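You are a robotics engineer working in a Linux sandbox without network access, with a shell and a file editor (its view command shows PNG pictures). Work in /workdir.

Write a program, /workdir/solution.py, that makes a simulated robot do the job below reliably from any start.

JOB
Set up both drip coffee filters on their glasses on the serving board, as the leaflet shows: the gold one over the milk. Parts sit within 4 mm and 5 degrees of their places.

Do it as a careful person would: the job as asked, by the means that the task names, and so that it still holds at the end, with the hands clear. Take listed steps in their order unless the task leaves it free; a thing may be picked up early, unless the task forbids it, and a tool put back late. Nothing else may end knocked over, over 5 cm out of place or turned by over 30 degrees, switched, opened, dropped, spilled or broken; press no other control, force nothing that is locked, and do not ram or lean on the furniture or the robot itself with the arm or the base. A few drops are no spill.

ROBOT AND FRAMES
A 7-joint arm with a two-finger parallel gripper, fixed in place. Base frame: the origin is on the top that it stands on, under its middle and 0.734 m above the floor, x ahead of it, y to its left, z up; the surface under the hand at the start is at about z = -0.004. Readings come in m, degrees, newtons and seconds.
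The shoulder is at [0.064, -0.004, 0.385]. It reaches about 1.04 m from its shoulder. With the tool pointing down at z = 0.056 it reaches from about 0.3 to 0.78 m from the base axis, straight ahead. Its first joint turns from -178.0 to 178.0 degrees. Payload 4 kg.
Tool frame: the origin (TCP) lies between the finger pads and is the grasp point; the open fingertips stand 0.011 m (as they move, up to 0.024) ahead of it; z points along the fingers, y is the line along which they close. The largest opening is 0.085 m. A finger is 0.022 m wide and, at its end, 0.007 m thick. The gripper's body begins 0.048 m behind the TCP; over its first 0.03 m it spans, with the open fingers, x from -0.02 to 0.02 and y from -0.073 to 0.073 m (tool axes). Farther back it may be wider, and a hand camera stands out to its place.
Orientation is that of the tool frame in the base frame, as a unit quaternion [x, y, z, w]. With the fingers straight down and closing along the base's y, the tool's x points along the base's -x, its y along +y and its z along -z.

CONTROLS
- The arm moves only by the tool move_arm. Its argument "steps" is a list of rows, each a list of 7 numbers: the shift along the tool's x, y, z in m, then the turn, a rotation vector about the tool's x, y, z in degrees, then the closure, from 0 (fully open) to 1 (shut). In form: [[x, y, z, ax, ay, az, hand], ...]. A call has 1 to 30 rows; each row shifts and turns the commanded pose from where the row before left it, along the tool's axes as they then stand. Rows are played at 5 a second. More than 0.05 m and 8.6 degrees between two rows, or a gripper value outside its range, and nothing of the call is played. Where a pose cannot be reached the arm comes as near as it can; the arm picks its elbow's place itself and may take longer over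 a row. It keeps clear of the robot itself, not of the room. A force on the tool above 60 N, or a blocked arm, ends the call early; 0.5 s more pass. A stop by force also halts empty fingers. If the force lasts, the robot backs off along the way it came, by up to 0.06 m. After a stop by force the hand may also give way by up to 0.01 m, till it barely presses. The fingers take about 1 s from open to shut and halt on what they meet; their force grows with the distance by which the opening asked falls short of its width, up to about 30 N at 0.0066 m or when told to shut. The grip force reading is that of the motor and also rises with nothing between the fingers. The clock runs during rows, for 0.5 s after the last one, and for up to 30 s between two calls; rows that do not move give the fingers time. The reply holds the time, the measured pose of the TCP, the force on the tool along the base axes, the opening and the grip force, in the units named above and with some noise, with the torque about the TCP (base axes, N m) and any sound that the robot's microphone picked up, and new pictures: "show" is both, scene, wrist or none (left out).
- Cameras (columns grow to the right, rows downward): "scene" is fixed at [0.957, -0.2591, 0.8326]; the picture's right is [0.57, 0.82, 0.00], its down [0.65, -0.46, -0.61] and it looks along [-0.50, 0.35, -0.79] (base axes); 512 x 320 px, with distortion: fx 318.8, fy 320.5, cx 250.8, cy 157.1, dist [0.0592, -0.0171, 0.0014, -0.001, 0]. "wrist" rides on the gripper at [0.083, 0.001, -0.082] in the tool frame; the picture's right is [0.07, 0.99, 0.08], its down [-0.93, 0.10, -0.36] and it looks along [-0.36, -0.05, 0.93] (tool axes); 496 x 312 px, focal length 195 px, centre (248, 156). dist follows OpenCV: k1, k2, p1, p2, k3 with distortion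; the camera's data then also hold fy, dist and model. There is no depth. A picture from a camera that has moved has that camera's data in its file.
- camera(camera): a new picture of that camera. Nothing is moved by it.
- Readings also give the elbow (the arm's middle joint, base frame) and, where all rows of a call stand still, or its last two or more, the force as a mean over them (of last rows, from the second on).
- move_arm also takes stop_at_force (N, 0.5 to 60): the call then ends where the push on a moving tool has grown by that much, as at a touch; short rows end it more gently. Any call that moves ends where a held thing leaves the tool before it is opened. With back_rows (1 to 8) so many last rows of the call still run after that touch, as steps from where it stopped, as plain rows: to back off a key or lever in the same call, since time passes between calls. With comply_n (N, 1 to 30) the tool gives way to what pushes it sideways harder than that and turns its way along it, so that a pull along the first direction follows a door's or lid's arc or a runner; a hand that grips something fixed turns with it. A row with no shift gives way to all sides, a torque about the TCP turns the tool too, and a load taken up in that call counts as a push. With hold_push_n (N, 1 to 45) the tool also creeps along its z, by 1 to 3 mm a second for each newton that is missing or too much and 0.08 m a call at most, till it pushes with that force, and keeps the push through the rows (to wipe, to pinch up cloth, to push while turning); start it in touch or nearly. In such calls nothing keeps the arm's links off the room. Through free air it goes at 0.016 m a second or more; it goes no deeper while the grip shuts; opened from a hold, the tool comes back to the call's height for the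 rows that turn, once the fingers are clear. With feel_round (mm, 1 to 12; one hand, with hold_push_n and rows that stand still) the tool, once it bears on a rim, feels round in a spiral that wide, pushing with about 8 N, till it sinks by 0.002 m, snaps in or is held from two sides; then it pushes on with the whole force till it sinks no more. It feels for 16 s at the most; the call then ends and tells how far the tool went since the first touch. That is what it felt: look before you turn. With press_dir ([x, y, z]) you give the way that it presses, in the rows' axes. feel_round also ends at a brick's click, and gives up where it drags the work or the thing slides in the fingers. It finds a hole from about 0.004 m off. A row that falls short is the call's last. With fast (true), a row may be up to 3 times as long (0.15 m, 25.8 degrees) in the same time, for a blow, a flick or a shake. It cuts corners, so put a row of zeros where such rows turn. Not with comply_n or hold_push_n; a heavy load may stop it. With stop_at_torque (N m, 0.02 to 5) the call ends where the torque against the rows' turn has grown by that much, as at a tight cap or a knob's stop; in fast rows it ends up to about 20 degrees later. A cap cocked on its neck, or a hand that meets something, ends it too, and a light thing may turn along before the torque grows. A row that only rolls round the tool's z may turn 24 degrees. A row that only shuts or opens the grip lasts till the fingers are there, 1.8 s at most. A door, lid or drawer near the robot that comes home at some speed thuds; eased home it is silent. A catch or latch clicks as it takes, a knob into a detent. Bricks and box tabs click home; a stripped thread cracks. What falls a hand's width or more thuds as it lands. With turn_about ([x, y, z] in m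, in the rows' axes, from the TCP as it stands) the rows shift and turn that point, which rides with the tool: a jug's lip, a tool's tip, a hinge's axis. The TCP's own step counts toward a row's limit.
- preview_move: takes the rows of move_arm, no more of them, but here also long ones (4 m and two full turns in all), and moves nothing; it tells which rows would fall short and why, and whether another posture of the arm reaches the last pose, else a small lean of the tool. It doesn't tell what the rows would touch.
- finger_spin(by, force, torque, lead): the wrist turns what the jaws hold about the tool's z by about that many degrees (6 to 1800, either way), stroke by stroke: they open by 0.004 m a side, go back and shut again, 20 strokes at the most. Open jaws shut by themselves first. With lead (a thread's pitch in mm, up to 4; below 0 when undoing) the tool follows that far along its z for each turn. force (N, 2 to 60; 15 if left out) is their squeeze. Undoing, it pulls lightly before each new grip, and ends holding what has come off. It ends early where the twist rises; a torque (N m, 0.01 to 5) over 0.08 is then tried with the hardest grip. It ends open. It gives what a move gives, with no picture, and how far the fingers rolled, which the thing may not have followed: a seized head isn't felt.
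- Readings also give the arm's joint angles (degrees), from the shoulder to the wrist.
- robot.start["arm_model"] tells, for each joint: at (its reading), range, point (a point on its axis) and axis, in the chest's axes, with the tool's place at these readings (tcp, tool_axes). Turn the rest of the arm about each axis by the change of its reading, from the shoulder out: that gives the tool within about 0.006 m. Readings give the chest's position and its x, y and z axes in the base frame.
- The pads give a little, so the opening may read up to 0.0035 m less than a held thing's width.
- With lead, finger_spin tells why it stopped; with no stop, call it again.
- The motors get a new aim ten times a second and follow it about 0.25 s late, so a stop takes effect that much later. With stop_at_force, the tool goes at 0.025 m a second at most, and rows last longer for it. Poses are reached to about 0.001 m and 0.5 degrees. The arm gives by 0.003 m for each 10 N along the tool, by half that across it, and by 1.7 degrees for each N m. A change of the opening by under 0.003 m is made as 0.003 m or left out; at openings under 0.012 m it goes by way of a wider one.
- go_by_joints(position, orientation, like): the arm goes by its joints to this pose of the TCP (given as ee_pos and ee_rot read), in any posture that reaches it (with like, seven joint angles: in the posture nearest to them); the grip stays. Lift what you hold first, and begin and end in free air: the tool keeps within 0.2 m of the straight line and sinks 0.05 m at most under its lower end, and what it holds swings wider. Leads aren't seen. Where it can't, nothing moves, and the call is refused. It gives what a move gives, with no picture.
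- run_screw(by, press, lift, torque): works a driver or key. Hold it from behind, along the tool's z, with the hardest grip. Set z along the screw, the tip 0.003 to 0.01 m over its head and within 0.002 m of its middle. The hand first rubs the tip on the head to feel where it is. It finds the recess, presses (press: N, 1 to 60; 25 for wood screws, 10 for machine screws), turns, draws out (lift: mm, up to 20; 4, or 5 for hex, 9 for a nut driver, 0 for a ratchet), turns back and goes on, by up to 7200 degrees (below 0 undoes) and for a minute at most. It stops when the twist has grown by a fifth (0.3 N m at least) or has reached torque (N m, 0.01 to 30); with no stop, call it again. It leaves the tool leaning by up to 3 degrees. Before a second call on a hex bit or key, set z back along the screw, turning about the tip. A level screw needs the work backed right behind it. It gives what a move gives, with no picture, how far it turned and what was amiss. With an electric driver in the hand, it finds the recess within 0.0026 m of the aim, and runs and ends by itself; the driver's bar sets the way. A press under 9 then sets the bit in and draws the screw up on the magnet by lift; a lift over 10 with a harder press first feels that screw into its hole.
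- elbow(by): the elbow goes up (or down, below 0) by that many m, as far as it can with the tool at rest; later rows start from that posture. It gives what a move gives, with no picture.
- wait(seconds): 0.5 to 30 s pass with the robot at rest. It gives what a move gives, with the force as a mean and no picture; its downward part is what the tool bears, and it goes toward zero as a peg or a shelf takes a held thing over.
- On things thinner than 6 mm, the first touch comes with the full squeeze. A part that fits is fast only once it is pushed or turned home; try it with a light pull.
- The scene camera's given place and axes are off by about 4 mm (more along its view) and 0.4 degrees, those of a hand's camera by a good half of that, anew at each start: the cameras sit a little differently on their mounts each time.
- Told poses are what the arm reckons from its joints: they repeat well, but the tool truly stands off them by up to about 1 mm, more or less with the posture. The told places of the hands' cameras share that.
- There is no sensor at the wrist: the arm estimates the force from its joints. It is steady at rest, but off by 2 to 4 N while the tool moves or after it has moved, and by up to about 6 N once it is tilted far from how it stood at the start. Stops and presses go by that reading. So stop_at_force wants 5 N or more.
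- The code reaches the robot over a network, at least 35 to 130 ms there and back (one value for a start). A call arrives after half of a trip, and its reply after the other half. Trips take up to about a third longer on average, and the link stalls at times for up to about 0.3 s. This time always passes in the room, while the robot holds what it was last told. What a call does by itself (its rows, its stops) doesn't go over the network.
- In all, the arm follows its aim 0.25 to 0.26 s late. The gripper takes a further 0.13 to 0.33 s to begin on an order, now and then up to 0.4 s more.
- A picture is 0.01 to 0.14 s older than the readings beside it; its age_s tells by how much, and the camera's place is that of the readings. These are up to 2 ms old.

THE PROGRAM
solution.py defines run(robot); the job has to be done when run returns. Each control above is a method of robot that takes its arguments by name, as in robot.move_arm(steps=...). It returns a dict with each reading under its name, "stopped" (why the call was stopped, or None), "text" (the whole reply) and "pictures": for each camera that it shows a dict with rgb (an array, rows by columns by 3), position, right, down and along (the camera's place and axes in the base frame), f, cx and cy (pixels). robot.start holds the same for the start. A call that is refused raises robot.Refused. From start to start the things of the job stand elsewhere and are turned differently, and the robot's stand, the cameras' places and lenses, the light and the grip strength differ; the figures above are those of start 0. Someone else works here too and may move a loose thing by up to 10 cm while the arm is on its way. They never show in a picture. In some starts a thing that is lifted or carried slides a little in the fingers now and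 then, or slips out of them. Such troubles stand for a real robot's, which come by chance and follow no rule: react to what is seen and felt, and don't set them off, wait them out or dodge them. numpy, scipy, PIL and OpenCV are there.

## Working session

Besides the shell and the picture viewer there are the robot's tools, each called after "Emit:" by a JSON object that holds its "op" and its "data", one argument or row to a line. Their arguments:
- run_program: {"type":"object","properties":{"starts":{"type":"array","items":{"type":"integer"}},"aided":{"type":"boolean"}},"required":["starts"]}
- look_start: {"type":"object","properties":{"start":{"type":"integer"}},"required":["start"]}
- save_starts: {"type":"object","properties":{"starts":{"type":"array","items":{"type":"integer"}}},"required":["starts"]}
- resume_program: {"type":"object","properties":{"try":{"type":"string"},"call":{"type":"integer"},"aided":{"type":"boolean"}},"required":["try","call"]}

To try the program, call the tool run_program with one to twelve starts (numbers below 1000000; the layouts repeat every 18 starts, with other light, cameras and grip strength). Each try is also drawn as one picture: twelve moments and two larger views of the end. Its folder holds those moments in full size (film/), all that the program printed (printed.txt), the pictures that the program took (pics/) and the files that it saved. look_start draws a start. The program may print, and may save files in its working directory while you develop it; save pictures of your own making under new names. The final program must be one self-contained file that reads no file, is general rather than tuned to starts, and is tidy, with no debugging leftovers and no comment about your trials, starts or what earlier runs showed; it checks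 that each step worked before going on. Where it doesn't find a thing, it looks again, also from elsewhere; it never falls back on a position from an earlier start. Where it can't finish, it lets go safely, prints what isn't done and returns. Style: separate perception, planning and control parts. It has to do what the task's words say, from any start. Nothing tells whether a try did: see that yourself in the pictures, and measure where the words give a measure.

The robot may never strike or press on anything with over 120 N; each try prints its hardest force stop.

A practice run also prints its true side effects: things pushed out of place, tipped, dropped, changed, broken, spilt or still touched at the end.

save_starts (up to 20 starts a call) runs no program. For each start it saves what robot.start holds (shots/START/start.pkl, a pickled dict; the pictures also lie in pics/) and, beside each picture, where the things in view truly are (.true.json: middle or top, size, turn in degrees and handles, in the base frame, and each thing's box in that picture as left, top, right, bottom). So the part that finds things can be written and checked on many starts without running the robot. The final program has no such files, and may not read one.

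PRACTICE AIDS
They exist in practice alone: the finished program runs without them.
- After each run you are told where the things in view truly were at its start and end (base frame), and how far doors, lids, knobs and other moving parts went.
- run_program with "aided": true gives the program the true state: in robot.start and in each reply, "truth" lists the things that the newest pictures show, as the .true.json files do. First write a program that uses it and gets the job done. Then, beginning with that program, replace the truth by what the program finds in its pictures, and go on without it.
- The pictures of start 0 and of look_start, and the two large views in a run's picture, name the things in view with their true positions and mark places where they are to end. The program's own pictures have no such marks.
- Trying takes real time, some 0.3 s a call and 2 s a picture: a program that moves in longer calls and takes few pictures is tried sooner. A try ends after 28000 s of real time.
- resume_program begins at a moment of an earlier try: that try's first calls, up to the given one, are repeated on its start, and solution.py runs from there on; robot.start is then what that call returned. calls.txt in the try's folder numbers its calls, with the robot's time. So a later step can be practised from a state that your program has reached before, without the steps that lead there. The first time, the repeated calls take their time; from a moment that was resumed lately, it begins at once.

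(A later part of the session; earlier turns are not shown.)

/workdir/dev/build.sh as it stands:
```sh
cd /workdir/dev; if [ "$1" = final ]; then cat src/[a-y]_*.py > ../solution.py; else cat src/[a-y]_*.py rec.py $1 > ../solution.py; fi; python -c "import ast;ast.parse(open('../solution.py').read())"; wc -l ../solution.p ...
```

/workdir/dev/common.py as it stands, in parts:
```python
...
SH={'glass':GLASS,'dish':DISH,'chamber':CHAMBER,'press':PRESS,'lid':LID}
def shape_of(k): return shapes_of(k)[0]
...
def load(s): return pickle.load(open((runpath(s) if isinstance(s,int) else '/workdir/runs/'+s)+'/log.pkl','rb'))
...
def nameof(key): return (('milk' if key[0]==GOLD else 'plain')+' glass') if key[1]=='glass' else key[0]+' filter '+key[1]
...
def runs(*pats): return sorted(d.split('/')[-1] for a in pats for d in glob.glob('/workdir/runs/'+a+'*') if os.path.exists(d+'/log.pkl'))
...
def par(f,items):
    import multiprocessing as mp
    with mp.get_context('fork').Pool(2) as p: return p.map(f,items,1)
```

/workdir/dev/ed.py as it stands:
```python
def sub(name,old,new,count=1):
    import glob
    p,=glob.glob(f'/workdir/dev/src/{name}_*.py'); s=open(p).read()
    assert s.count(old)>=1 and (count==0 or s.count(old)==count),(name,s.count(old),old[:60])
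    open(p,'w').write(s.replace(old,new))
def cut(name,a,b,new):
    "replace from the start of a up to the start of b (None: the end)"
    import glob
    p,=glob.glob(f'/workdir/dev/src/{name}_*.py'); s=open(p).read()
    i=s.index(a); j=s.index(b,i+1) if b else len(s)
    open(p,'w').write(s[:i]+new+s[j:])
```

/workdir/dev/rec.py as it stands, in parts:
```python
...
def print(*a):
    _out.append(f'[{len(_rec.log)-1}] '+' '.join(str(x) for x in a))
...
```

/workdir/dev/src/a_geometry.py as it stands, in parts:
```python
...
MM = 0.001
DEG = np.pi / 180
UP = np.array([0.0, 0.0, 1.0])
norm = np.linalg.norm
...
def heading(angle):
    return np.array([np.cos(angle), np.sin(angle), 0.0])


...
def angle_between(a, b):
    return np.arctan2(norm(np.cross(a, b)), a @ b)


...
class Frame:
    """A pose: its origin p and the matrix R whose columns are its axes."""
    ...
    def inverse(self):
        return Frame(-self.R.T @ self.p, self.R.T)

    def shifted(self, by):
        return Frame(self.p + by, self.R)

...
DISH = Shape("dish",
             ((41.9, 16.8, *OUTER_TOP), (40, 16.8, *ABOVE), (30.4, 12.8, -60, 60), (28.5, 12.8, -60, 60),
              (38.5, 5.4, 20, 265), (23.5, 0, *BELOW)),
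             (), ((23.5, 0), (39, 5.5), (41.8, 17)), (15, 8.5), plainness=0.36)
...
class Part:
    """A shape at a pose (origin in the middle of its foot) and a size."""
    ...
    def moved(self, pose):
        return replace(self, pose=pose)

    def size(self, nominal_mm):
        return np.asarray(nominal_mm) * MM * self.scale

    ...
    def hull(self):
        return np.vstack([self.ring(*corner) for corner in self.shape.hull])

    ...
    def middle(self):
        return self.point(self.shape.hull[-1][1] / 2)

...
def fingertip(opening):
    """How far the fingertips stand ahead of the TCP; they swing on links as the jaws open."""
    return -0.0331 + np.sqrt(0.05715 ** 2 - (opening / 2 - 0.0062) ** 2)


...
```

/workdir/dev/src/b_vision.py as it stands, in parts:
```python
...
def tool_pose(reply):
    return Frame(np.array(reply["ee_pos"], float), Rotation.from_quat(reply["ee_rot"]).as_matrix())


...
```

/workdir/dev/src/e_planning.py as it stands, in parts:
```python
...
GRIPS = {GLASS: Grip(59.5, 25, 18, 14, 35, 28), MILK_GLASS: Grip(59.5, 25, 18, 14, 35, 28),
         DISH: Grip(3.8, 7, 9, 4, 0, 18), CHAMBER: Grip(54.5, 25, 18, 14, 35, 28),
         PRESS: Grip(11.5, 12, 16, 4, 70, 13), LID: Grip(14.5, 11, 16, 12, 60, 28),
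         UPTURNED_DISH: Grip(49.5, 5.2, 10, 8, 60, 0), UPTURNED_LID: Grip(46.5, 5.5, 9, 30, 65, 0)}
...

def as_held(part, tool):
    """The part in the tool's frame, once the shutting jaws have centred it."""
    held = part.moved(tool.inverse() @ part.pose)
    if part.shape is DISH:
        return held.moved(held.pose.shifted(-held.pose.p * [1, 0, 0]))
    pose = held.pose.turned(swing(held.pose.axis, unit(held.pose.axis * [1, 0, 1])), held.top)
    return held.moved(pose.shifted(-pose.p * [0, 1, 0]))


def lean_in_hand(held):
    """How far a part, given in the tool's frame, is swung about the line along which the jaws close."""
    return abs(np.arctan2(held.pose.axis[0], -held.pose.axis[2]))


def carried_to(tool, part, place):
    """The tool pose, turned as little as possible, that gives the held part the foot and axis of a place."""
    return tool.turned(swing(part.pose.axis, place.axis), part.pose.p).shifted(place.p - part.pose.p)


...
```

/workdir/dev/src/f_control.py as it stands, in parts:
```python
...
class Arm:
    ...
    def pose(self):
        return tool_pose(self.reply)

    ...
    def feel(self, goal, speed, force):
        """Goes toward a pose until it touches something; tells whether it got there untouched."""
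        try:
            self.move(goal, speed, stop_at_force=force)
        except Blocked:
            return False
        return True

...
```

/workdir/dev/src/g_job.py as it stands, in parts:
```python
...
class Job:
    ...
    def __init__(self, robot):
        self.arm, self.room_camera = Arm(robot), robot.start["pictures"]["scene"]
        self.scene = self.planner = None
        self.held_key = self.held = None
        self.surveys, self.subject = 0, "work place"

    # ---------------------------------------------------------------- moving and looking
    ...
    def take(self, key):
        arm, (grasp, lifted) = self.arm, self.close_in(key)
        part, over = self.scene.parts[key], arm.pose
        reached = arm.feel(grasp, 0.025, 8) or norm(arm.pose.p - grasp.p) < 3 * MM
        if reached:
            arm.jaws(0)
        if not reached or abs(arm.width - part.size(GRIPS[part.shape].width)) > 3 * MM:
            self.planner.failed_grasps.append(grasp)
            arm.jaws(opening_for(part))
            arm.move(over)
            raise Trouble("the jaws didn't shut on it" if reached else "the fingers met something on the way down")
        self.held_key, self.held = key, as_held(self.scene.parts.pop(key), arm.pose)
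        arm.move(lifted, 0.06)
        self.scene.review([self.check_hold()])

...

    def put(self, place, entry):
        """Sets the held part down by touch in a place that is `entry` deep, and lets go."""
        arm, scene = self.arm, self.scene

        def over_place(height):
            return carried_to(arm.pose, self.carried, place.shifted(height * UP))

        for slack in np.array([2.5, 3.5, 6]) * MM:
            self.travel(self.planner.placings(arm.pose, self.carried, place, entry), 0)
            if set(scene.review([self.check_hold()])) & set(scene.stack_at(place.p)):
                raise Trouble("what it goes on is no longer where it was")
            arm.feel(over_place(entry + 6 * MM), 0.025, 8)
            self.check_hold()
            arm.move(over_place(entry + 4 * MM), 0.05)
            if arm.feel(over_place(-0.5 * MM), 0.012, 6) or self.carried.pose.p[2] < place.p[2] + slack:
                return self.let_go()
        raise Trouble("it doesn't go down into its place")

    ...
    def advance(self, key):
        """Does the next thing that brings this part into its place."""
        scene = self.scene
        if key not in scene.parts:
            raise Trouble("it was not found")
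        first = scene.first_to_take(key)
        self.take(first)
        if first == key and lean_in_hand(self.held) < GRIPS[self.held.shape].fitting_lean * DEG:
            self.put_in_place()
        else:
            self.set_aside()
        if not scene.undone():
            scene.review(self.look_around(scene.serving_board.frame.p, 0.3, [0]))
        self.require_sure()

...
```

View /workdir/my/f60094.png

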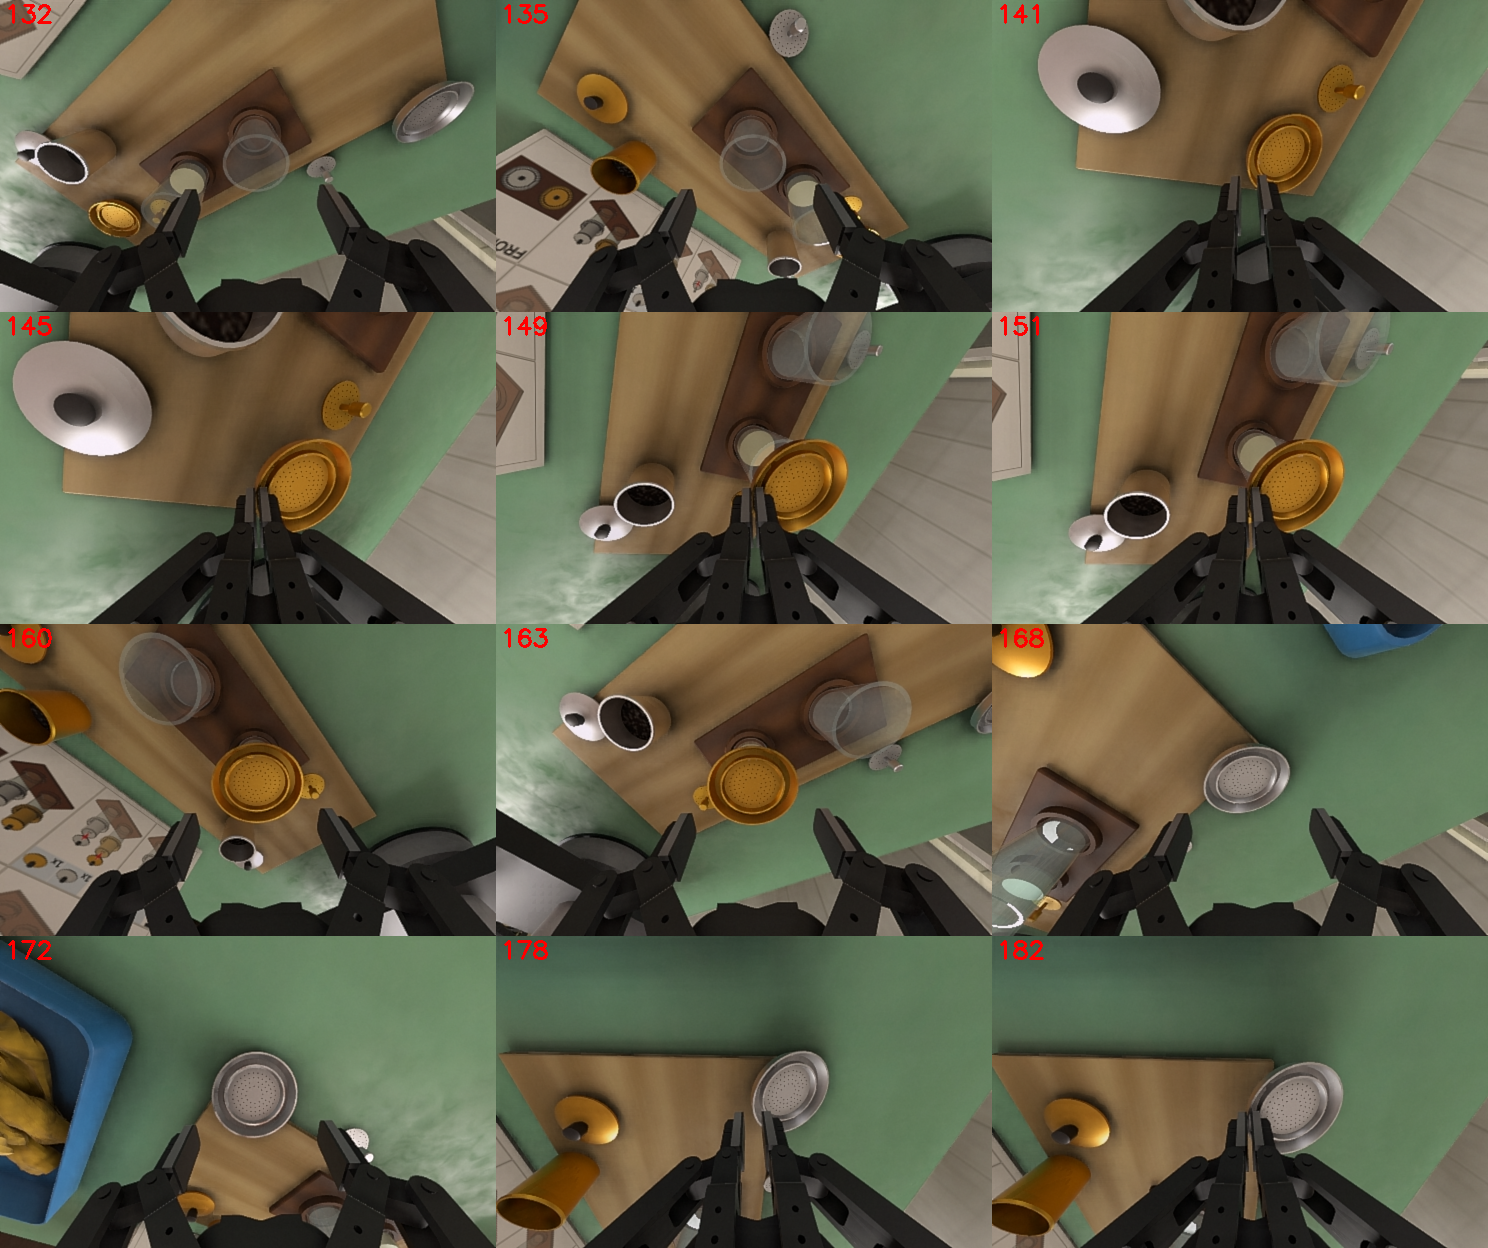

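View /workdir/runs/030_start60094/film.png

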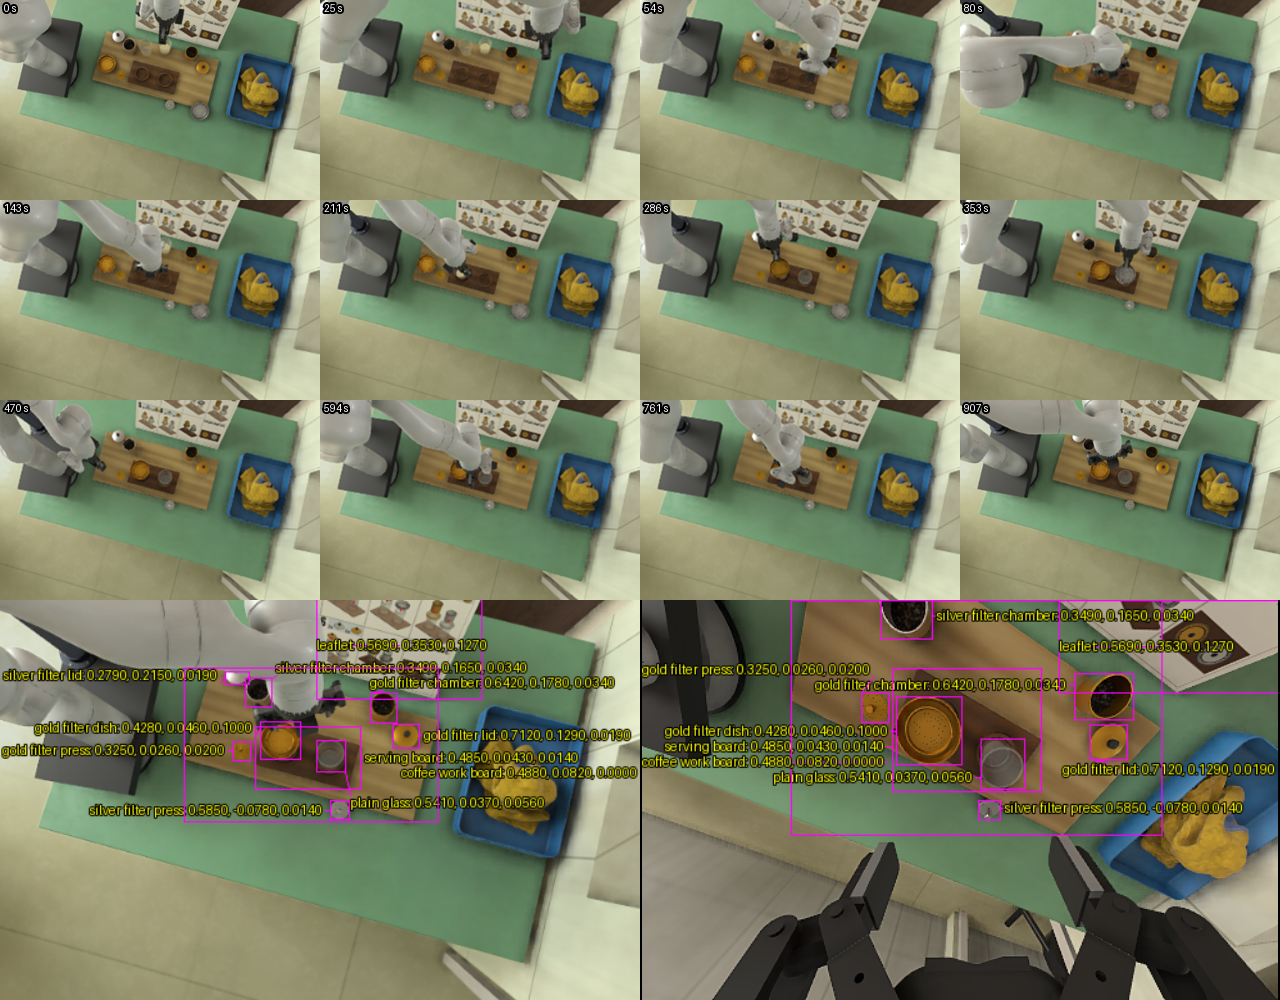

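```bash
cd /workdir && python - <<'E'
import glob,json,cv2,numpy as np
d='runs/030_start60094'
P=sorted(glob.glob(d+'/pics/*_wrist.png'))
T=[]
for p in P:
    n=int(p.split('/')[-1][:3])
    if 182<=n<=208:
        c=json.load(open(p[:-3]+'json')); print(n,c['position'],c['along'])
        im=cv2.imread(p); cv2.putText(im,str(n),(4,22),0,.8,(0,0,255),2); T.append(im)
T=T[:6]; T+=[0*T[0]]*(-len(T)%3)
cv2.imwrite('my/g60094.png',np.vstack([np.hstack(T[i:i+3]) for i in range(0,len(T),3)]))
E
cat dev/events.py | head -40; grep -h "slipped\|no longer in the fingers" runs/0{09,1[0-7],22,23,24,25,26,29,30}_*/printed.txt | sed 's/^\[[0-9]*\] //' | awk '{print $2}' | sort | uniq -c
```

```text
182 [0.8059, -0.0384, 0.1585] [-0.4435, 0.0053, -0.8963]
185 [0.6208, 0.1068, 0.2405] [-0.4675, -0.1881, -0.8638]
193 [0.8405, 0.0454, 0.2973] [-0.4712, -0.031, -0.8814]
196 [0.7104, 0.0574, 0.2977] [-0.4653, -0.0231, -0.8849]
199 [0.5821, 0.072, 0.2982] [-0.47, -0.0252, -0.8823]
203 [0.4519, 0.0858, 0.2977] [-0.47, -0.0252, -0.8823]
206 [0.345, 0.1109, 0.2899] [-0.5314, -0.0613, -0.8449]
# when did things move without being held?
from common import *
np.set_printoptions(precision=0)
for d in (runs(*sys.argv[1:]) if sys.argv[1:] else OLD+runs('011','012')):
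    L=load(d); T={}; at={}; o=[]
    for i,(n,k,r) in enumerate(L):
        for t in r.get('truth',[]):
            nm=t['name']
            if nm in T:
                dd=np.subtract(t['centre'],T[nm]['centre'])
                if norm(dd[:2])>.012 and abs(dd[2])<.004 and t['centre'][2]<.07 and norm(np.subtract(r['ee_pos'],t['centre']))>.035:
                    o.append(f"{nm} {at[nm]}->{i} {r.get('tag')} {dd*1000} hand{norm(np.subtract(r['ee_pos'],T[nm]['centre']))*1000:.0f}")
            T[nm]=t; at[nm]=i
    if o: print(d,o[:3])
      2 chamber:
     15 dish:
      1 glass:
      6 lid:
      1 press:
```

View /workdir/my/g60094.png

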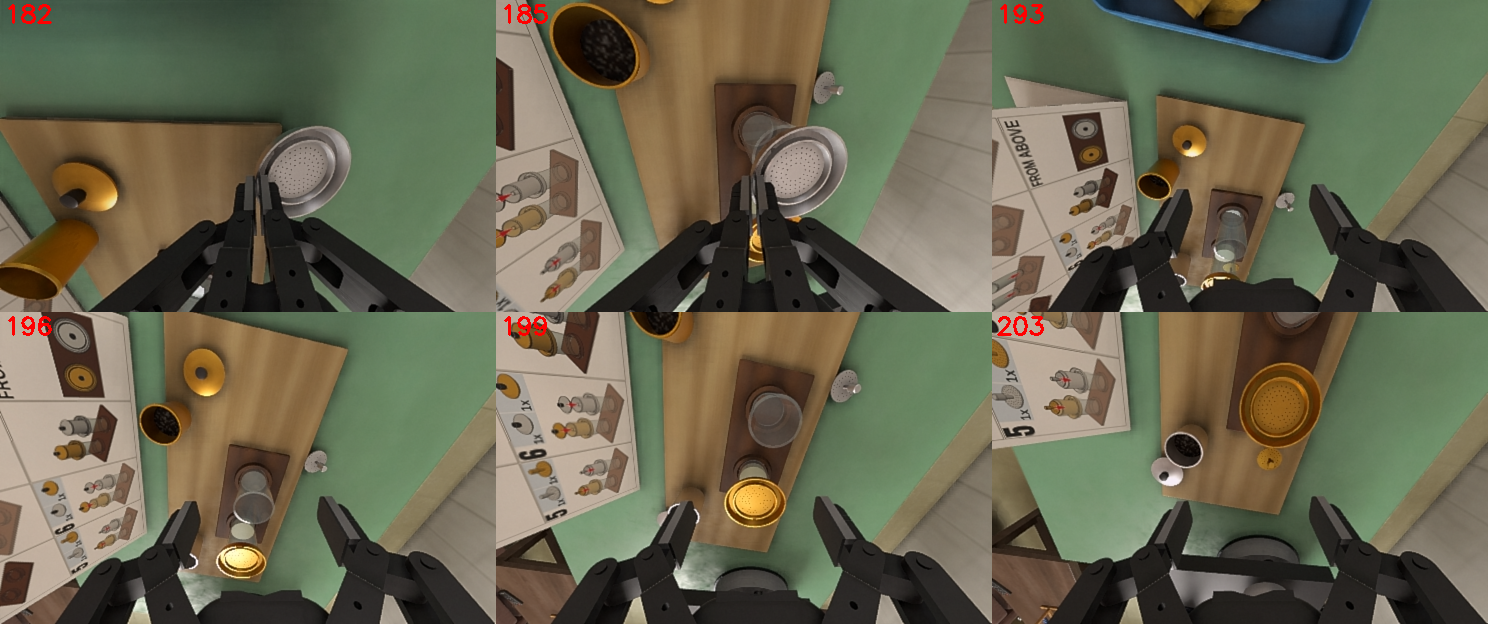

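```bash
cd /workdir/dev && sed -n '/^class Shape/,/^class Part/p' src/a_geometry.py | head -70; grep -n "def fingertip" -A22 src/a_geometry.py; cat > t8.py <<'E'
from common import *
np.set_printoptions(precision=1)
def one(d):
    L=load(d); o=[]
    for i,(n,k,r) in enumerate(L):
        if r.get('stopped') and 'left the tool' in r['stopped']:
            tag=r.get('tag') or ''
            if 'dish' not in tag: continue
            j=i-1
            while 'ee_pos' not in L[j][2]: j-=1
            p=L[j][2]
            o.append(f"{d} {i} {tag} w {p['gripper_width']*1000:.1f}->{r['gripper_width']*1000:.1f} F{p['grasp_force']} z {p['ee_pos'][2]*1000:.0f}->{r['ee_pos'][2]*1000:.0f} dt {r['t']-p['t']:.1f} f{norm(r['ft_force']):.0f}")
    return o
D=[d for d in runs('009','010','011','012','013','014','015','016','017','022','025','029') if 'dish: it' in open('/workdir/runs/'+d+'/printed.txt').read()]
for o in par(one,D):
    for l in o: print(l)
E
timeout 500 python t8.py
```

```text
class Shape:
    """A round thing at its nominal size, in mm, with heights counted from its foot.

    circles: (radius, height, from, to), an edge that shows when the direction to the camera lies
             between these angles (degrees from the axis, positive outward). The first is the clearest.
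    sides:   (radius, height, radius, height), walls whose outline shows.
    hull:    (radius, height) corners of the outer profile.
    paint:   (radius, height) of a circle on which its colour can be read.
    plainness: the least that its outline agrees with a picture that shows it.
    lie:     the degrees by which it leans when it rests on a level top.
    """
    name: str
    circles: tuple
    sides: tuple
    hull: tuple
    paint: tuple = None
    plainness: float = 0.32
    lie: float = 0


ALWAYS, ABOVE, OUTER_TOP, OUTER_FOOT = (-180, 180), (-85, 85), (-85, 175), (5, 265)
BELOW = (95, 265)
SEAT = Shape("seat", ((27.7, 9.3, *ABOVE), (33.9, 9.3, *ABOVE), (27.7, 0, -85, -10), (33.9, 0, 10, 85)),
             (), ((34, 0), (34, 9.3)))
GLASS = Shape("glass",
              ((30.3, 81.7, *ALWAYS), (27.3, 81.7, *ALWAYS), (22.4, 9.4, *ALWAYS), (25.3, 3.5, *ALWAYS)),
              ((25.1, 4, 30.2, 81.7),), ((24, 0), (30.3, 81.7)), plainness=0.19)
MILK = replace(GLASS, circles=((23.2, 25.3, *ABOVE),), sides=())
MILK_GLASS = replace(GLASS, circles=MILK.circles + GLASS.circles[:2], plainness=0.3)
DISH = Shape("dish",
             ((41.9, 16.8, *OUTER_TOP), (40, 16.8, *ABOVE), (30.4, 12.8, -60, 60), (28.5, 12.8, -60, 60),
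              (38.5, 5.4, 20, 265), (23.5, 0, *BELOW)),
             (), ((23.5, 0), (39, 5.5), (41.8, 17)), (15, 8.5), plainness=0.36)
CHAMBER = Shape("chamber", ((25.4, 55.7, *ABOVE), (27.9, 55.1, *OUTER_TOP), (25.4, 0.8, *OUTER_FOOT)),
                ((25.6, 2, 26.8, 48),), ((25.5, 0), (28, 55.8)), (26.6, 55.8))
PRESS = Shape("press", ((22, 2.8, *OUTER_TOP), (21.7, 0, *OUTER_FOOT), (5.4, 28.3, *OUTER_TOP)),
              ((5.5, 14, 5.5, 28),), ((22, 0), (22, 3), (5.5, 28.6)), (15, 3), plainness=0.3)
LID = Shape("lid", ((29.4, 7.7, *OUTER_TOP), (29.3, 6.2, *OUTER_FOOT), (7.1, 27, -85, 0), (5.8, 14.6, 30, 80),
                    (22, 0, 60, 265)),
            ((7, 17, 7.2, 27),), ((22, 0), (29.4, 6.3), (29.4, 8), (7.4, 27.6)), (20, 11.5), plainness=0.39)
UPTURNED_DISH = Shape("dish",
                      ((38.7, 11.2, *OUTER_TOP), (23, 16.8, -85, 150), (41.9, 0, -5, 85), (25.7, 11.4, -20, 85)),
                      (), ((41.8, 0.5), (39, 11.4), (23, 16.8)), (32, 11.4), plainness=0.38)
UPTURNED_LID = Shape("lid", ((29.4, 21.6, -70, 75), (21.8, 27.6, -70, 75), (29.4, 19.9, 30, 75), (19.8, 27.6, -70, 75)),
                     (), ((7.4, 0), (29.4, 19.6), (29.4, 21.3), (22, 27.6)), (26, 21.4), plainness=0.36, lie=41)
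UPTURNED = UPTURNED_DISH, UPTURNED_LID


@dataclass(eq=False)
class Part:
188:def fingertip(opening):
189-    """How far the fingertips stand ahead of the TCP; they swing on links as the jaws open."""
190-    return -0.0331 + np.sqrt(0.05715 ** 2 - (opening / 2 - 0.0062) ** 2)
191-
192-
193-def hand_blocks(opening):
194-    """The fingers and the gripper's body as convex blocks of eight corners each, in the tool frame."""
195-    tip, half = fingertip(opening), opening / 2
196-    finger = [(tip, 0.011, half, half + 0.007), (tip - 0.037, 0.011, half, half + 0.014),
197-              (tip - 0.040, 0.0135, half, half + 0.020), (tip - 0.058, 0.0195, half - 0.004, half + 0.034),
198-              (-0.070, 0.0195, 0.012, 0.066)]
199-    body = [(-0.050, 0.020, 0.0, 0.020), (-0.075, 0.037, 0.0, 0.042)]
200-    return np.array([[[front * x, side * y, z] for z, x, *ys in pair for front in (-1, 1) for y in ys]
201-                     for side in (-1, 1) for cuts in (finger, body) for pair in zip(cuts, cuts[1:])])
202-
203-
014_start41 139 advance/take silver dish w 3.3->0.0 F88.3 z 37->62 dt 1.5 f2
014_start41 231 advance/take silver dish w 4.4->0.0 F90.1 z 36->62 dt 1.5 f2
014_start43 115 advance/take gold dish w 3.7->0.0 F60.3 z 40->65 dt 1.5 f3
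015_start44 144 advance/take silver dish w 3.6->0.0 F40.9 z 42->66 dt 1.4 f2
016_start46 117 advance/take gold dish w 3.2->0.0 F39.1 z 39->62 dt 1.4 f1
016_start52 117 advance/put_in_place/put/travel gold dish w 4.3->0.0 F55.9 z 69->166 dt 3.1 f3
016_start54 160 advance/put_in_place/put/travel silver dish w 3.2->0.0 F51.0 z 55->157 dt 4.2 f1
022_start82 195 advance/take silver dish w 4.5->0.0 F70.1 z 49->75 dt 1.4 f3
025_start11098 150 advance/put_in_place/put/travel silver dish w 4.0->0.0 F51.7 z 74->165 dt 3.4 f2
025_start11098 198 advance/take silver dish w 4.5->0.0 F52.2 z 27->51 dt 2.1 f2
```

```bash
cd /workdir/dev && cat > t9.py <<'E'
# how far did held parts move in the fingers (measured hold against the hold at the grasp)?
from common import *
np.set_printoptions(precision=1)
def one(d):
    L=load(d); o=[]; first=None; last=None
    for i,(n,k,r) in enumerate(L):
        h=(r.get('snap') or {}).get('held')
        if h and first is None: first=(i,h)
        if h: last=h
        if not h and first is not None and 'snap' in r:
            key,(p0,R0,s)=first[1]; _,(p1,R1,_)=last
            if s>0:
                a,b=Part(shape_of(key),Frame(p0,R0),s),Part(shape_of(key),Frame(p1,R1),s)
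                lost=any('left the tool' in (x[2].get('stopped') or '') for x in L[first[0]:i])
                o.append((key[1],float((b.top-a.top)[2]*1000),float(angle_between(a.pose.axis,b.pose.axis)/DEG),lost,d))
            first=None
    return o
A=sum(par(one,runs('014','015','016','017','022','025','029')),[])
for n in SH:
    B=[a for a in A if a[0]==n]
    print(n,'holds',len(B),'lost',sum(a[3] for a in B),'median slide',round(np.median([a[1] for a in B]),1),[(round(a[1],1),round(a[2])) for a in B if not a[3] and (abs(a[1])>2 or a[2]>4.5)])
E
timeout 560 python t9.py
```

```text
glass holds 129 lost 1 median slide -0.1 [(21.7, 0), (-3.5, 0), (-4.6, 0), (-5.4, 1), (14.9, 0), (2.0, 0)]
dish holds 133 lost 10 median slide -3.0 [(-2.7, 4), (-3.8, 6), (-3.5, 5), (-3.6, 6), (-2.7, 4), (-0.5, 7), (-2.9, 5), (-2.6, 4), (1.4, 6), (-3.2, 5), (-2.9, 5), (-2.9, 4), (-2.4, 4), (-3.7, 6), (-3.3, 5), (-4.1, 7), (-3.9, 7), (-2.8, 4), (-2.6, 4), (-3.9, 6), (-3.2, 5), (-4.0, 6), (-4.2, 6), (-2.8, 5), (-2.3, 3), (-3.1, 5), (-3.6, 6), (-4.2, 6), (-3.8, 6), (-2.8, 4), (-3.4, 5), (-2.4, 4), (-2.6, 4), (-4.1, 6), (-4.4, 6), (-2.8, 4), (-3.4, 5), (-3.1, 5), (-4.3, 7), (-4.0, 6), (-3.8, 6), (-3.5, 5), (-2.3, 3), (-4.0, 6), (-2.4, 4), (-3.1, 5), (-3.4, 5), (0.3, 6), (-2.1, 4), (-3.7, 5), (0.4, 8), (-3.4, 5), (-3.0, 5), (-1.5, 10), (-4.8, 7), (-2.6, 4), (-3.9, 6), (-3.8, 5), (-0.7, 7), (-3.0, 5), (-3.2, 5), (-4.4, 7), (2.5, 8), (-2.9, 4), (-4.6, 7), (-2.6, 4), (-3.0, 5), (-2.0, 3), (-2.0, 3), (-2.1, 3), (-3.1, 5), (-4.2, 6), (-4.8, 7), (-4.8, 7), (-0.5, 8), (-3.0, 5), (-3.4, 5), (-3.2, 5), (-3.0, 5), (-3.5, 5), (-3.6, 6), (-2.1, 3), (-2.5, 4), (-3.3, 5), (-3.8, 6), (-2.2, 3), (-2.2, 3), (-2.5, 3), (-2.1, 3), (-3.2, 5), (-3.1, 5), (-2.8, 4), (-3.4, 5), (-3.7, 6), (-3.6, 5), (-3.5, 5), (-4.2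, 7), (-3.7, 6), (-2.8, 4), (-1.6, 8), (-3.1, 5), (-3.8, 6), (-2.6, 10), (-3.0, 5), (-3.5, 5), (-3.1, 5), (-2.8, 4), (-2.2, 3), (-3.1, 5), (-2.0, 4), (-3.7, 6), (-3.4, 5)]
chamber holds 123 lost 1 median slide -0.2 [(-5.0, 0), (19.0, 0), (-10.1, 0)]
press holds 122 lost 0 median slide -0.0 []
lid holds 118 lost 2 median slide -0.0 []
```

```bash
cd /workdir/dev && cat > t10.py <<'E'
from common import *
def depth(held):
    ring=held.ring(41,16.8); ring=np.array([held.pose(held.size(41)*heading(a)+held.size(16.8)*UP) for a in np.arange(0,360,2)*DEG])
    q=ring[np.argmin(norm(ring[:,:2],axis=1))]
    return (fingertip(.004)-q[2])*1000, q[1]*1000*np.sign(held.pose.p[1])
def one(d):
    L=load(d); o=[]; cur=None; T={}
    for i,(n,k,r) in enumerate(L):
        h=(r.get('snap') or {}).get('held')
        if h and h[0][1]=='dish' and h[1][2]>0:
            part=Part(DISH,Frame(*h[1][:2]),h[1][2])
            if cur is None:
                g=L[i-1][2]; est=g['snap']['parts'].get(h[0]); t=T[nameof(h[0])]
                e=Part(DISH,Frame(*est[:2]),est[2])
                cur=dict(d=d,i=i,key=h[0],w=g['gripper_width']*1000,F=g['grasp_force'],f=norm(g['ft_force']),tilt=e.tilt/DEG,dz=(e.middle[2]-t['centre'][2])*1000,s=h[1][2],deps=[],ws=[],lost=False)
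            x=round(depth(part)[0],1)
            if not cur['deps'] or (L[i-1][1].get('show')=='wrist'): cur['deps'].append(x); cur['ws'].append(round(L[i-1][2]['gripper_width']*1000,1))
            cur['lost']|='left the tool' in (r.get('stopped') or '')
        elif cur is not None and 'snap' in r: o.append(cur); cur=None
        for t in r.get('truth',[]): T[t['name']]=t
    return o
A=sum(par(one,runs('014','015','016','017','022','025','029')),[])
pickle.dump(A,open('/tmp/dish.pkl','wb'))
f=lambda a:f"{a['d']} {a['i']} {a['key'][0]} s{a['s']:.2f} w{a['w']:.1f} F{a['F']:.0f} f{a['f']:.0f} tilt{a['tilt']:.0f} dz{a['dz']:.1f} {[float(x) for x in a['deps']]} {a['ws']}"
print('lost'); [print(' ',f(a)) for a in A if a['lost']]
K=[a for a in A if not a['lost'] and len(a['deps'])>=4]
D=np.array([a['deps'][:4] for a in K]); W=np.array([a['ws'][:4] for a in K])
print('kept',len(K),'depth pct',np.percentile(D,[5,50,95],axis=0),'width',np.percentile(W,[5,50,95],axis=0))
print('F',np.percentile([a['F'] for a in K],[5,25,50,75,95]),'tilted share',np.mean([a['tilt']>2 for a in K]))
print('shallowest'); [print(' ',f(a)) for a in sorted(K,key=lambda a:a['deps'][3])[:8]]
E
timeout 560 python t10.py
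```

```text
lost
  014_start41 139 silver s1.01 w3.3 F88 f3 tilt0 dz-2.2 [6.9] [3.3]
  014_start41 231 silver s1.01 w4.4 F90 f1 tilt0 dz-1.2 [7.5] [4.4]
  014_start43 115 gold s0.94 w3.7 F60 f2 tilt0 dz-3.9 [6.7] [3.7]
  015_start44 144 silver s1.03 w3.6 F41 f2 tilt0 dz-3.6 [6.9] [3.6]
  016_start46 117 gold s1.02 w3.2 F39 f3 tilt0 dz-3.2 [6.4] [3.2]
  016_start52 114 gold s1.06 w4.3 F57 f3 tilt0 dz-0.1 [7.3, 7.3] [4.3, 4.3]
  016_start54 157 silver s1.00 w3.2 F51 f1 tilt6 dz-2.7 [6.7, 6.6] [3.2, 3.2]
  022_start82 195 silver s1.01 w4.5 F70 f2 tilt19 dz-2.0 [7.4] [4.5]
  025_start11098 147 silver s1.02 w4.0 F51 f1 tilt19 dz0.3 [7.4, 1.3] [4.0, 4.0]
  025_start11098 198 silver s1.02 w4.5 F52 f1 tilt0 dz-2.5 [6.9] [4.5]
kept 123 depth pct [[6.31 3.39 3.22 3.02]
 [7.   6.9  6.9  6.8 ]
 [7.79 7.6  7.6  7.59]] width [[3.1  3.01 2.7  2.7 ]
 [4.   4.   4.   4.  ]
 [4.6  4.59 4.5  4.5 ]]
F [22.12 40.55 52.5  69.8  90.17] tilted share 0.15447154471544716
shallowest
  022_start77 140 silver s1.02 w3.2 F46 f3 tilt0 dz-3.5 [7.4, -0.5, -0.5, -0.5] [3.2, 2.4, 2.4, 2.4]
  022_start72 174 gold s1.00 w3.8 F93 f3 tilt0 dz-3.4 [6.7, 6.7, 6.7, 1.7] [3.8, 3.8, 3.8, 3.8]
  016_start57 148 silver s1.08 w3.1 F79 f2 tilt22 dz0.1 [7.8, 1.7, 1.7, 1.8] [3.1, 3.1, 3.1, 3.1]
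  014_start39 148 silver s1.08 w3.2 F52 f3 tilt23 dz-0.3 [8.0, 2.0, 2.0, 1.9] [3.2, 3.2, 2.5, 2.5]
  022_start83 155 silver s0.99 w2.7 F57 f2 tilt20 dz-2.2 [7.1, 2.1, 2.1, 2.0] [2.7, 2.7, 2.7, 2.7]
  014_start37 141 silver s0.95 w4.2 F28 f2 tilt0 dz-2.4 [6.7, 2.7, 2.8, 2.8] [4.2, 4.2, 4.2, 4.2]
  029_start42005 158 silver s0.99 w3.6 F73 f3 tilt19 dz-3.6 [7.2, 7.2, 3.1, 3.0] [3.6, 3.6, 3.6, 3.6]
  029_start41003 141 silver s0.98 w4.4 F20 f4 tilt0 dz-3.4 [7.2, 3.2, 3.2, 3.2] [4.4, 4.4, 4.4, 4.4]
```

```bash
cd /workdir/dev && cat > t11.py <<'E'
from common import *
np.set_printoptions(precision=0)
A=pickle.load(open('/tmp/dish.pkl','rb'))
def one(a):
    L=load(a['d']); nm=nameof(a['key']); o=[]
    for i in range(a['i']-2,a['i']+7):
        n,k,r=L[i]
        if 'ee_pos' not in r or k.get('show')=='wrist': continue
        t=[t for t in r.get('truth',[]) if t['name']==nm]
        if t:
            c=tool_pose(r).inverse()(np.array(t[0]['centre']))*1000
            o.append(f"{c[0]:.0f},{abs(c[1])/a['s']:.0f},{c[2]:.0f}/{t[0]['tilt']:.0f}")
    g=tool_pose(L[a['i']-1][2])
    return f"{a['d'][:3]}_{a['d'][9:]} t{a['tilt']:.0f} slant{angle_between(g.axis,-UP)/DEG:.0f} F{a['F']:.0f} dep{a['deps'][-1]} {'LOST' if a['lost'] else ''} "+'  '.join(o)
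B=[a for a in A if a['tilt']>2]+[a for a in A if a['tilt']<=2 and (a['lost'] or a['deps'][-1]<5)]
for l in par(one,B): print(l)
E
timeout 560 python t11.py
```

```text
014_36 t6 slant25 F44 dep7.0  1,34,41/6  1,35,39/7  1,34,39/7  1,35,39/1  1,35,38/1
014_36 t7 slant24 F44 dep6.5  -0,36,42/6  -0,36,39/7  -1,37,37/10  1,37,37/1  0,38,37/1
014_39 t23 slant2 F52 dep1.9  -1,41,42/20  -0,36,40/17  -0,37,40/17  1,36,41/1  1,36,41/1
015_46 t20 slant2 F41 dep6.9  1,35,41/20  1,36,38/15  1,36,38/15  1,37,38/4  0,37,39/2
015_47 t6 slant24 F71 dep6.7  0,34,39/6  -0,36,36/9  0,36,36/9  0,36,36/0  0,37,37/0
015_47 t20 slant3 F69 dep6.3  1,34,41/20  -0,36,38/14  0,36,38/14  1,36,37/1  0,37,37/1
016_46 t20 slant2 F41 dep7.3  0,35,40/20  0,36,37/15  0,36,37/14  1,37,37/1  1,36,36/1
016_54 t6 slant24 F52 dep7.0  -0,33,41/6  -1,35,38/8  -1,35,37/8  -0,34,38/1  0,35,37/0
016_54 t6 slant24 F51 dep6.6 LOST 1,36,41/6  0,36,38/8  0,36,37/8  68,109,110/162  67,124,158/160  67,124,158/160
016_57 t22 slant2 F79 dep1.8  -0,39,43/20  0,36,41/16  -0,36,41/16  1,36,40/1  1,36,40/1
022_75 t23 slant2 F56 dep4.1  -1,39,43/20  -1,36,41/16  -0,37,41/16  -1,36,41/0  -1,36,41/0
022_82 t19 slant4 F70 dep7.4 LOST -1,35,41/20  -1,36,38/15  -2,36,67/18  -4,33,117/18  -4,33,117/18  -6,52,204/18  -6,51,205/18
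022_82 t17 slant6 F70 dep7.5  -0,34,41/18  -0,36,37/12  0,36,37/12  0,37,37/1  0,37,37/1
022_83 t6 slant24 F58 dep7.4  0,33,39/8  -0,36,35/11  -0,36,35/11  1,36,35/1  0,36,35/2
022_83 t20 slant4 F57 dep2.0  1,40,39/18  0,38,38/12  1,37,37/12  1,37,38/1  1,37,39/1
025_11098 t19 slant3 F51 dep1.3 LOST -1,39,43/17  -0,36,41/14  -0,36,40/13  -4,124,186/3  -5,115,237/0  -5,115,236/0
025_54 t6 slant25 F50 dep6.5  1,33,41/6  1,35,38/9  1,35,38/8  1,35,38/1  1,35,37/1
025_54 t6 slant24 F51 dep6.2  1,35,41/6  0,36,38/8  0,35,38/7  1,36,38/1  1,36,38/1
029_20016 t6 slant24 F56 dep7.1  0,34,40/6  -0,35,38/7  -0,35,38/7  -1,37,38/1  -0,36,38/1
029_20016 t7 slant23 F55 dep5.6  1,34,40/6  0,34,38/7  -0,35,38/8  -1,35,37/0  -1,35,38/1
029_42005 t6 slant24 F74 dep7.2  0,35,40/6  1,37,36/10  -0,36,35/10  0,37,36/2  0,37,36/3
029_42005 t19 slant3 F73 dep3.0  -0,34,40/20  0,36,36/12  1,36,36/12  -0,36,35/6  1,35,36/2
014_37 t0 slant22 F28 dep2.8  0,35,39/0  0,36,37/5  0,35,37/5  1,36,36/1  0,36,37/2
014_41 t0 slant22 F88 dep6.9 LOST 0,35,40/0  -0,35,38/3  -4,24,62/0  -4,5,109/0  -3,5,109/0  -506,97,161/0  -505,99,161/0
014_41 t0 slant22 F90 dep7.5 LOST -1,36,39/0  -0,35,38/2  -0,26,63/0  -0,7,110/0  -0,7,110/0  -478,8,163/0  -478,8,163/0
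014_43 t0 slant22 F60 dep6.7 LOST 0,35,39/0  -0,36,35/6  1,23,62/0  2,3,108/0  1,3,109/0  -44,2,198/0  -44,2,198/0
015_44 t0 slant22 F41 dep6.9 LOST -0,35,41/0  -0,35,37/6  -1,25,64/0  -1,7,110/0  -1,7,110/0  -477,68,124/0  -477,68,124/0
016_46 t0 slant22 F39 dep6.4 LOST -0,34,41/0  1,35,38/4  -1,26,63/0  -3,9,110/0  -3,9,109/0  -493,121,203/0  -494,121,202/0
016_52 t0 slant22 F57 dep7.3 LOST 1,35,41/0  0,34,41/2  0,35,41/2  -46,11,151/2  -46,29,198/0  -46,29,198/0
016_55 t0 slant22 F19 dep3.4  -0,36,38/0  0,35,37/4  1,36,36/4  0,36,36/1  1,36,37/1
022_72 t0 slant21 F93 dep1.7  -2,38,39/6  -1,37,37/9  -1,37,36/9  -0,37,37/2  -0,37,38/3
022_77 t0 slant22 F46 dep-0.5  0,35,39/0  -0,36,36/5  0,36,40/6  -1,36,40/2  -1,36,40/2
025_11098 t0 slant22 F52 dep6.9 LOST -1,34,40/0  -1,35,38/4  1,25,63/0  1,7,109/0  2,7,109/0  -95,143,212/0  -95,142,212/0
029_41003 t0 slant22 F20 dep3.2  -1,35,38/0  -1,36,36/5  -1,36,36/5  0,36,36/2  -0,36,36/3
```

```bash
cd /workdir/dev && cat > t12.py <<'E'
from common import *
np.set_printoptions(precision=1)
A=pickle.load(open('/tmp/dish.pkl','rb'))
def one(a):
    L=load(a['d']); nm=nameof(a['key']); o=[]; g=tool_pose(L[a['i']-2][2]); c0=None; last=None
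    for i in range(a['i']-16,a['i']):
        n,k,r=L[i]
        t=[t for t in r.get('truth',[]) if t['name']==nm]; e=r['snap']['parts'].get(a['key'])
        if not t or not e: continue
        e=Part(DISH,Frame(*e[:2]),e[2]); c=np.array(t[0]['centre']); sg=np.array([1,np.sign(g.inverse()(c)[1]),1])
        s=f"true{(g.inverse()(c)*1000*sg).round()[1:]}/{t[0]['tilt']:.0f} est{(g.inverse()(e.middle)*1000*sg)[1:]}/{e.tilt/DEG:.0f}"
        if s!=last: o.append(f"   {i-a['i']} {r['tag'].split('/')[-1].split()[0]} {s}")
        last=s
    return f"{a['d']} s{a['s']:.2f}\n"+'\n'.join(o)
for l in par(one,[a for a in A if a['tilt']>15 and a['d'] in('014_start39','016_start57','022_start75','025_start11098','022_start83','016_start46')]): print(l)
E
timeout 560 python t12.py; grep -n "^def measure" -A24 src/c_search.py src/b_vision.py | cut -d- -f3- | head -80
```

```text
014_start39 s1.08
   -16 inspect true[39. 40.]/23 est[37.9 40.8]/23
   -7 travel true[39. 40.]/23 est[38.  40.7]/23
   -2 take true[44. 42.]/20 est[38.  40.7]/23
   -1 take true[39. 40.]/17 est[38.  40.7]/23
016_start46 s1.02
   -16 inspect true[36. 40.]/20 est[34.8 40.4]/20
   -7 travel true[36. 40.]/20 est[35.3 39.9]/20
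   -2 take true[36. 40.]/20 est[35.6 39.9]/20
   -1 take true[37. 37.]/15 est[35.6 39.9]/20
016_start57 s1.08
   -16 inspect true[37. 41.]/23 est[36.7 40.9]/23
   -7 travel true[37. 41.]/23 est[37.  40.9]/23
   -2 take true[42. 43.]/20 est[37.6 40.9]/22
   -1 take true[39. 41.]/16 est[37.6 40.9]/22
022_start75 s1.08
   -16 inspect true[37. 41.]/23 est[37.8 40.3]/23
   -7 travel true[37. 41.]/23 est[37.6 40.4]/23
   -2 take true[43. 43.]/20 est[38.  40.3]/23
   -1 take true[39. 41.]/16 est[38.  40.3]/23
022_start83 s0.99
   -16 inspect true[35. 38.]/20 est[34.9 39. ]/19
   -7 travel true[35. 38.]/20 est[34.6 39.2]/19
   -2 take true[39. 39.]/18 est[34.5 39.1]/20
   -1 take true[37. 37.]/12 est[34.5 39.1]/20
025_start11098 s1.02
   -16 inspect true[34. 41.]/20 est[34.8 40.5]/18
   -7 travel true[34. 41.]/20 est[35.5 40.1]/19
   -2 take true[39. 43.]/17 est[35.3 40.1]/19
   -1 take true[36. 40.]/14 est[35.3 40.1]/19
src/c_search.py:113:def measure(part, views, floors):
    """A part's pose near its supposed one: level on one of the floor heights, unless it is clearly not.

    A single view tells little about distance, so it leaves the part at its supposed height.
    """
    def fitted(guesses, slack):
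        return max((fit([guess], views, slack)[0] for guess in guesses), key=lambda found: evidence(found, views))

    if len(views) == 1:
        floors = [min(floors, key=lambda z: abs(z - part.pose.p[2]))]
    near = spread(0.006, 0.003)
    level = [best_pose(part.moved(Frame(at_height(part.middle, z))), views, grid(near, near, 0), UP[None])
             for z in floors]
    level = fitted(level, RESTING)
    leaning = best_pose(part, views, grid(near, near, near), np.vstack([part.pose.axis, tilted_axes((0, 11, 22))]))
    leaning = fitted([leaning, level], LOOSE)
    if len(views) == 1:
        sight = leaning.middle - views[0].camera.p
        leaning = leaning.moved(leaning.pose.shifted(sight * (part.middle - leaning.middle)[2] / sight[2]))
    off = leaning.tilt > 2.5 * DEG or abs(leaning.middle[2] - level.middle[2]) > 2.5 * MM
    return leaning if off and evidence(leaning, views) > 1.12 * evidence(level, views) else level


src/c_search.py:136:def measure_ring(ring, views):
    """A seat's ring near its supposed place. Its two edges are easily mixed up, so several fits are compared."""
    around, near = spread(0.024, 0.003), spread(0.004, 0.004)
    ring = best_pose(ring, views, grid(around, around, 0), UP[None])
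    fits = [fit([ring.moved(ring.pose.shifted(shift))], views, RESTING)[0]
            for shift in grid(near, near, 0).reshape(-1, 3)]
    return max(fits, key=lambda found: support(found, views))


src/c_search.py:145:def measure_held(part, view):
    """A held part's pose: as supposed, unless it has clearly slid or swung between the pads.

    A dish hangs by its wall, so it can also tip about the pinch.
    """
    pads = Frame(view.tool([0, 0, 0.02]), view.tool.R)
    held = pads.inverse() @ part.pose
    tips, tipping = (spread(8 * DEG, DEG), 0.01) if part.shape is DISH else (0, 0.003)
    slides, results = 0.006 + spread(0.018, 0.001), []
    for doubt, swinging, moves in ((0, 0.003, grid(0, 0, 0, tips, 0, 0)),
                                   (0.08, 0.005, grid(0, 0, slides, tips, 0, 0)),
                                   (0.16, 0.05, grid(spread(0.009, 0.0015), 0, slides, 0, spread(0.5, 0.05), 0))):
        moves = moves.reshape(-1, 6)
        turns = Rotation.from_rotvec(moves[:, 3:])
        feet, axes = pads(turns.apply(held.p) + moves[:, :3]), turns.apply(held.axis) @ pads.R.T
        best = edge_scores(part.shape, part.scale, feet, axes, [view]).argmax()
        found, = fit([part.moved(Frame(feet[best], swing(UP, axes[best])))], [view],
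                     (0.0005, 0.0002, 0.0002, tipping, swinging, 1e-4), pads, NARROWING[4:])
        results.append((agreement(found, [view]) - doubt, found))
    return max(results, key=lambda result: result[0])[1]


def candidates(shape, scale, views, feet, axes, possible, count=10):
    """The likeliest of a shape's possible poses, which are given as arrays over (floor, row, column)."""
    rims, scores = replace(shape, circles=shape.circles[:2], sides=()), np.zeros(possible.shape)
```

```bash
cd /workdir/dev && sed -n '/^class Part/,/^def fingertip/p' src/a_geometry.py | grep -n -A4 "def ring\|def hull" && python - <<'E'
from ed import *
sub('e','''def as_held(part, tool):''','''def sag_of(part):
    """The shift to expect as the fingers come down on a part: a dish that leans on an edge slides down it."""
    return -3 * MM * UP if part.shape is DISH and part.tilt > 12 * DEG else np.zeros(3)


def as_held(part, tool):''')
sub('e','''def carried_to(tool, part, place):''','''def barely_held(held):
    """Whether a part, given in the tool's frame, hangs only by the very tips of the fingers."""
    grip = GRIPS[held.shape]
    return fingertip(held.size(grip.width)) - held.hull[:, 2].min() < 0.4 * held.size(grip.depth)


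def carried_to(tool, part, place):''')
sub('g','''        self.surveys, self.subject = 0, "work place"
''','''        self.surveys, self.retaken, self.subject = 0, set(), "work place"
''')
sub('g','''        reached = arm.feel(grasp, 0.025, 8) or norm(arm.pose.p - grasp.p) < 3 * MM
''','''        part, grasp = part.moved(part.pose.shifted(sag_of(part))), grasp.shifted(sag_of(part))
        reached = arm.feel(grasp, 0.025, 8) or norm(arm.pose.p - grasp.p) < 3 * MM + norm(sag_of(part))
''')
sub('g','''        self.held_key, self.held = key, as_held(self.scene.parts.pop(key), arm.pose)
''','''        del self.scene.parts[key]
        self.held_key, self.held = key, as_held(part, arm.pose)
''')
sub('g','''    def put(self, place, entry):''','''    def hold_will_do(self):
        """Whether the part can be fitted as it is held. One that is barely held is taken anew, but only once."""
        if barely_held(self.held) and self.held_key not in self.retaken:
            self.retaken.add(self.held_key)
            return False
        return lean_in_hand(self.held) < GRIPS[self.held.shape].fitting_lean * DEG

    def put(self, place, entry):''')
sub('g','''        if first == key and lean_in_hand(self.held) < GRIPS[self.held.shape].fitting_lean * DEG:
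''','''        if first == key and self.hold_will_do():
''')
E
cat > t13.py <<'E'
from common import *
def one(d):
    L=load(d); o=[]
    for i,(n,k,r) in enumerate(L[:-1]):
        if k.get('show')=='wrist' and 'take/check_hold' in r['tag']:
            h=L[i+1][2]['snap']['held']
            if h and h[1][2]>0:
                p=Part(shape_of(h[0]),Frame(*h[1][:2]),h[1][2]); g=GRIPS[p.shape]
                o.append((d,h[0][1],round(float((fingertip(p.size(g.width))-p.hull[:,2].min())/p.size(g.depth)),2),bool(barely_held(p))))
    return o
A=sum(par(one,runs(*sys.argv[1:])),[])
print(len(A),[a for a in A if a[2]<.7])
E
timeout 500 python t13.py 014 015 016 017 022 025 029; sh build.sh
```

```text
16:    def ring(self, radius_mm, height_mm, count=16):
17-        angles = np.linspace(0, 2 * np.pi, count, endpoint=False)
18-        return self.pose(self.size(np.c_[radius_mm * np.cos(angles), radius_mm * np.sin(angles),
19-                                         np.full(count, height_mm)]))
20-
--
22:    def hull(self):
23-        return np.vstack([self.ring(*corner) for corner in self.shape.hull])
24-
25-    @property
26-    def radius(self):
616 [('014_start37', 'dish', 0.44, False), ('014_start39', 'dish', 0.3, True), ('016_start44', 'glass', 0.12, True), ('016_start55', 'dish', 0.55, False), ('016_start57', 'dish', 0.26, True), ('022_start75', 'dish', 0.58, False), ('022_start77', 'dish', -0.03, True), ('022_start83', 'dish', 0.34, True), ('025_start11098', 'dish', 0.24, True), ('029_start41003', 'dish', 0.53, False)]
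1763 ../solution.py
```

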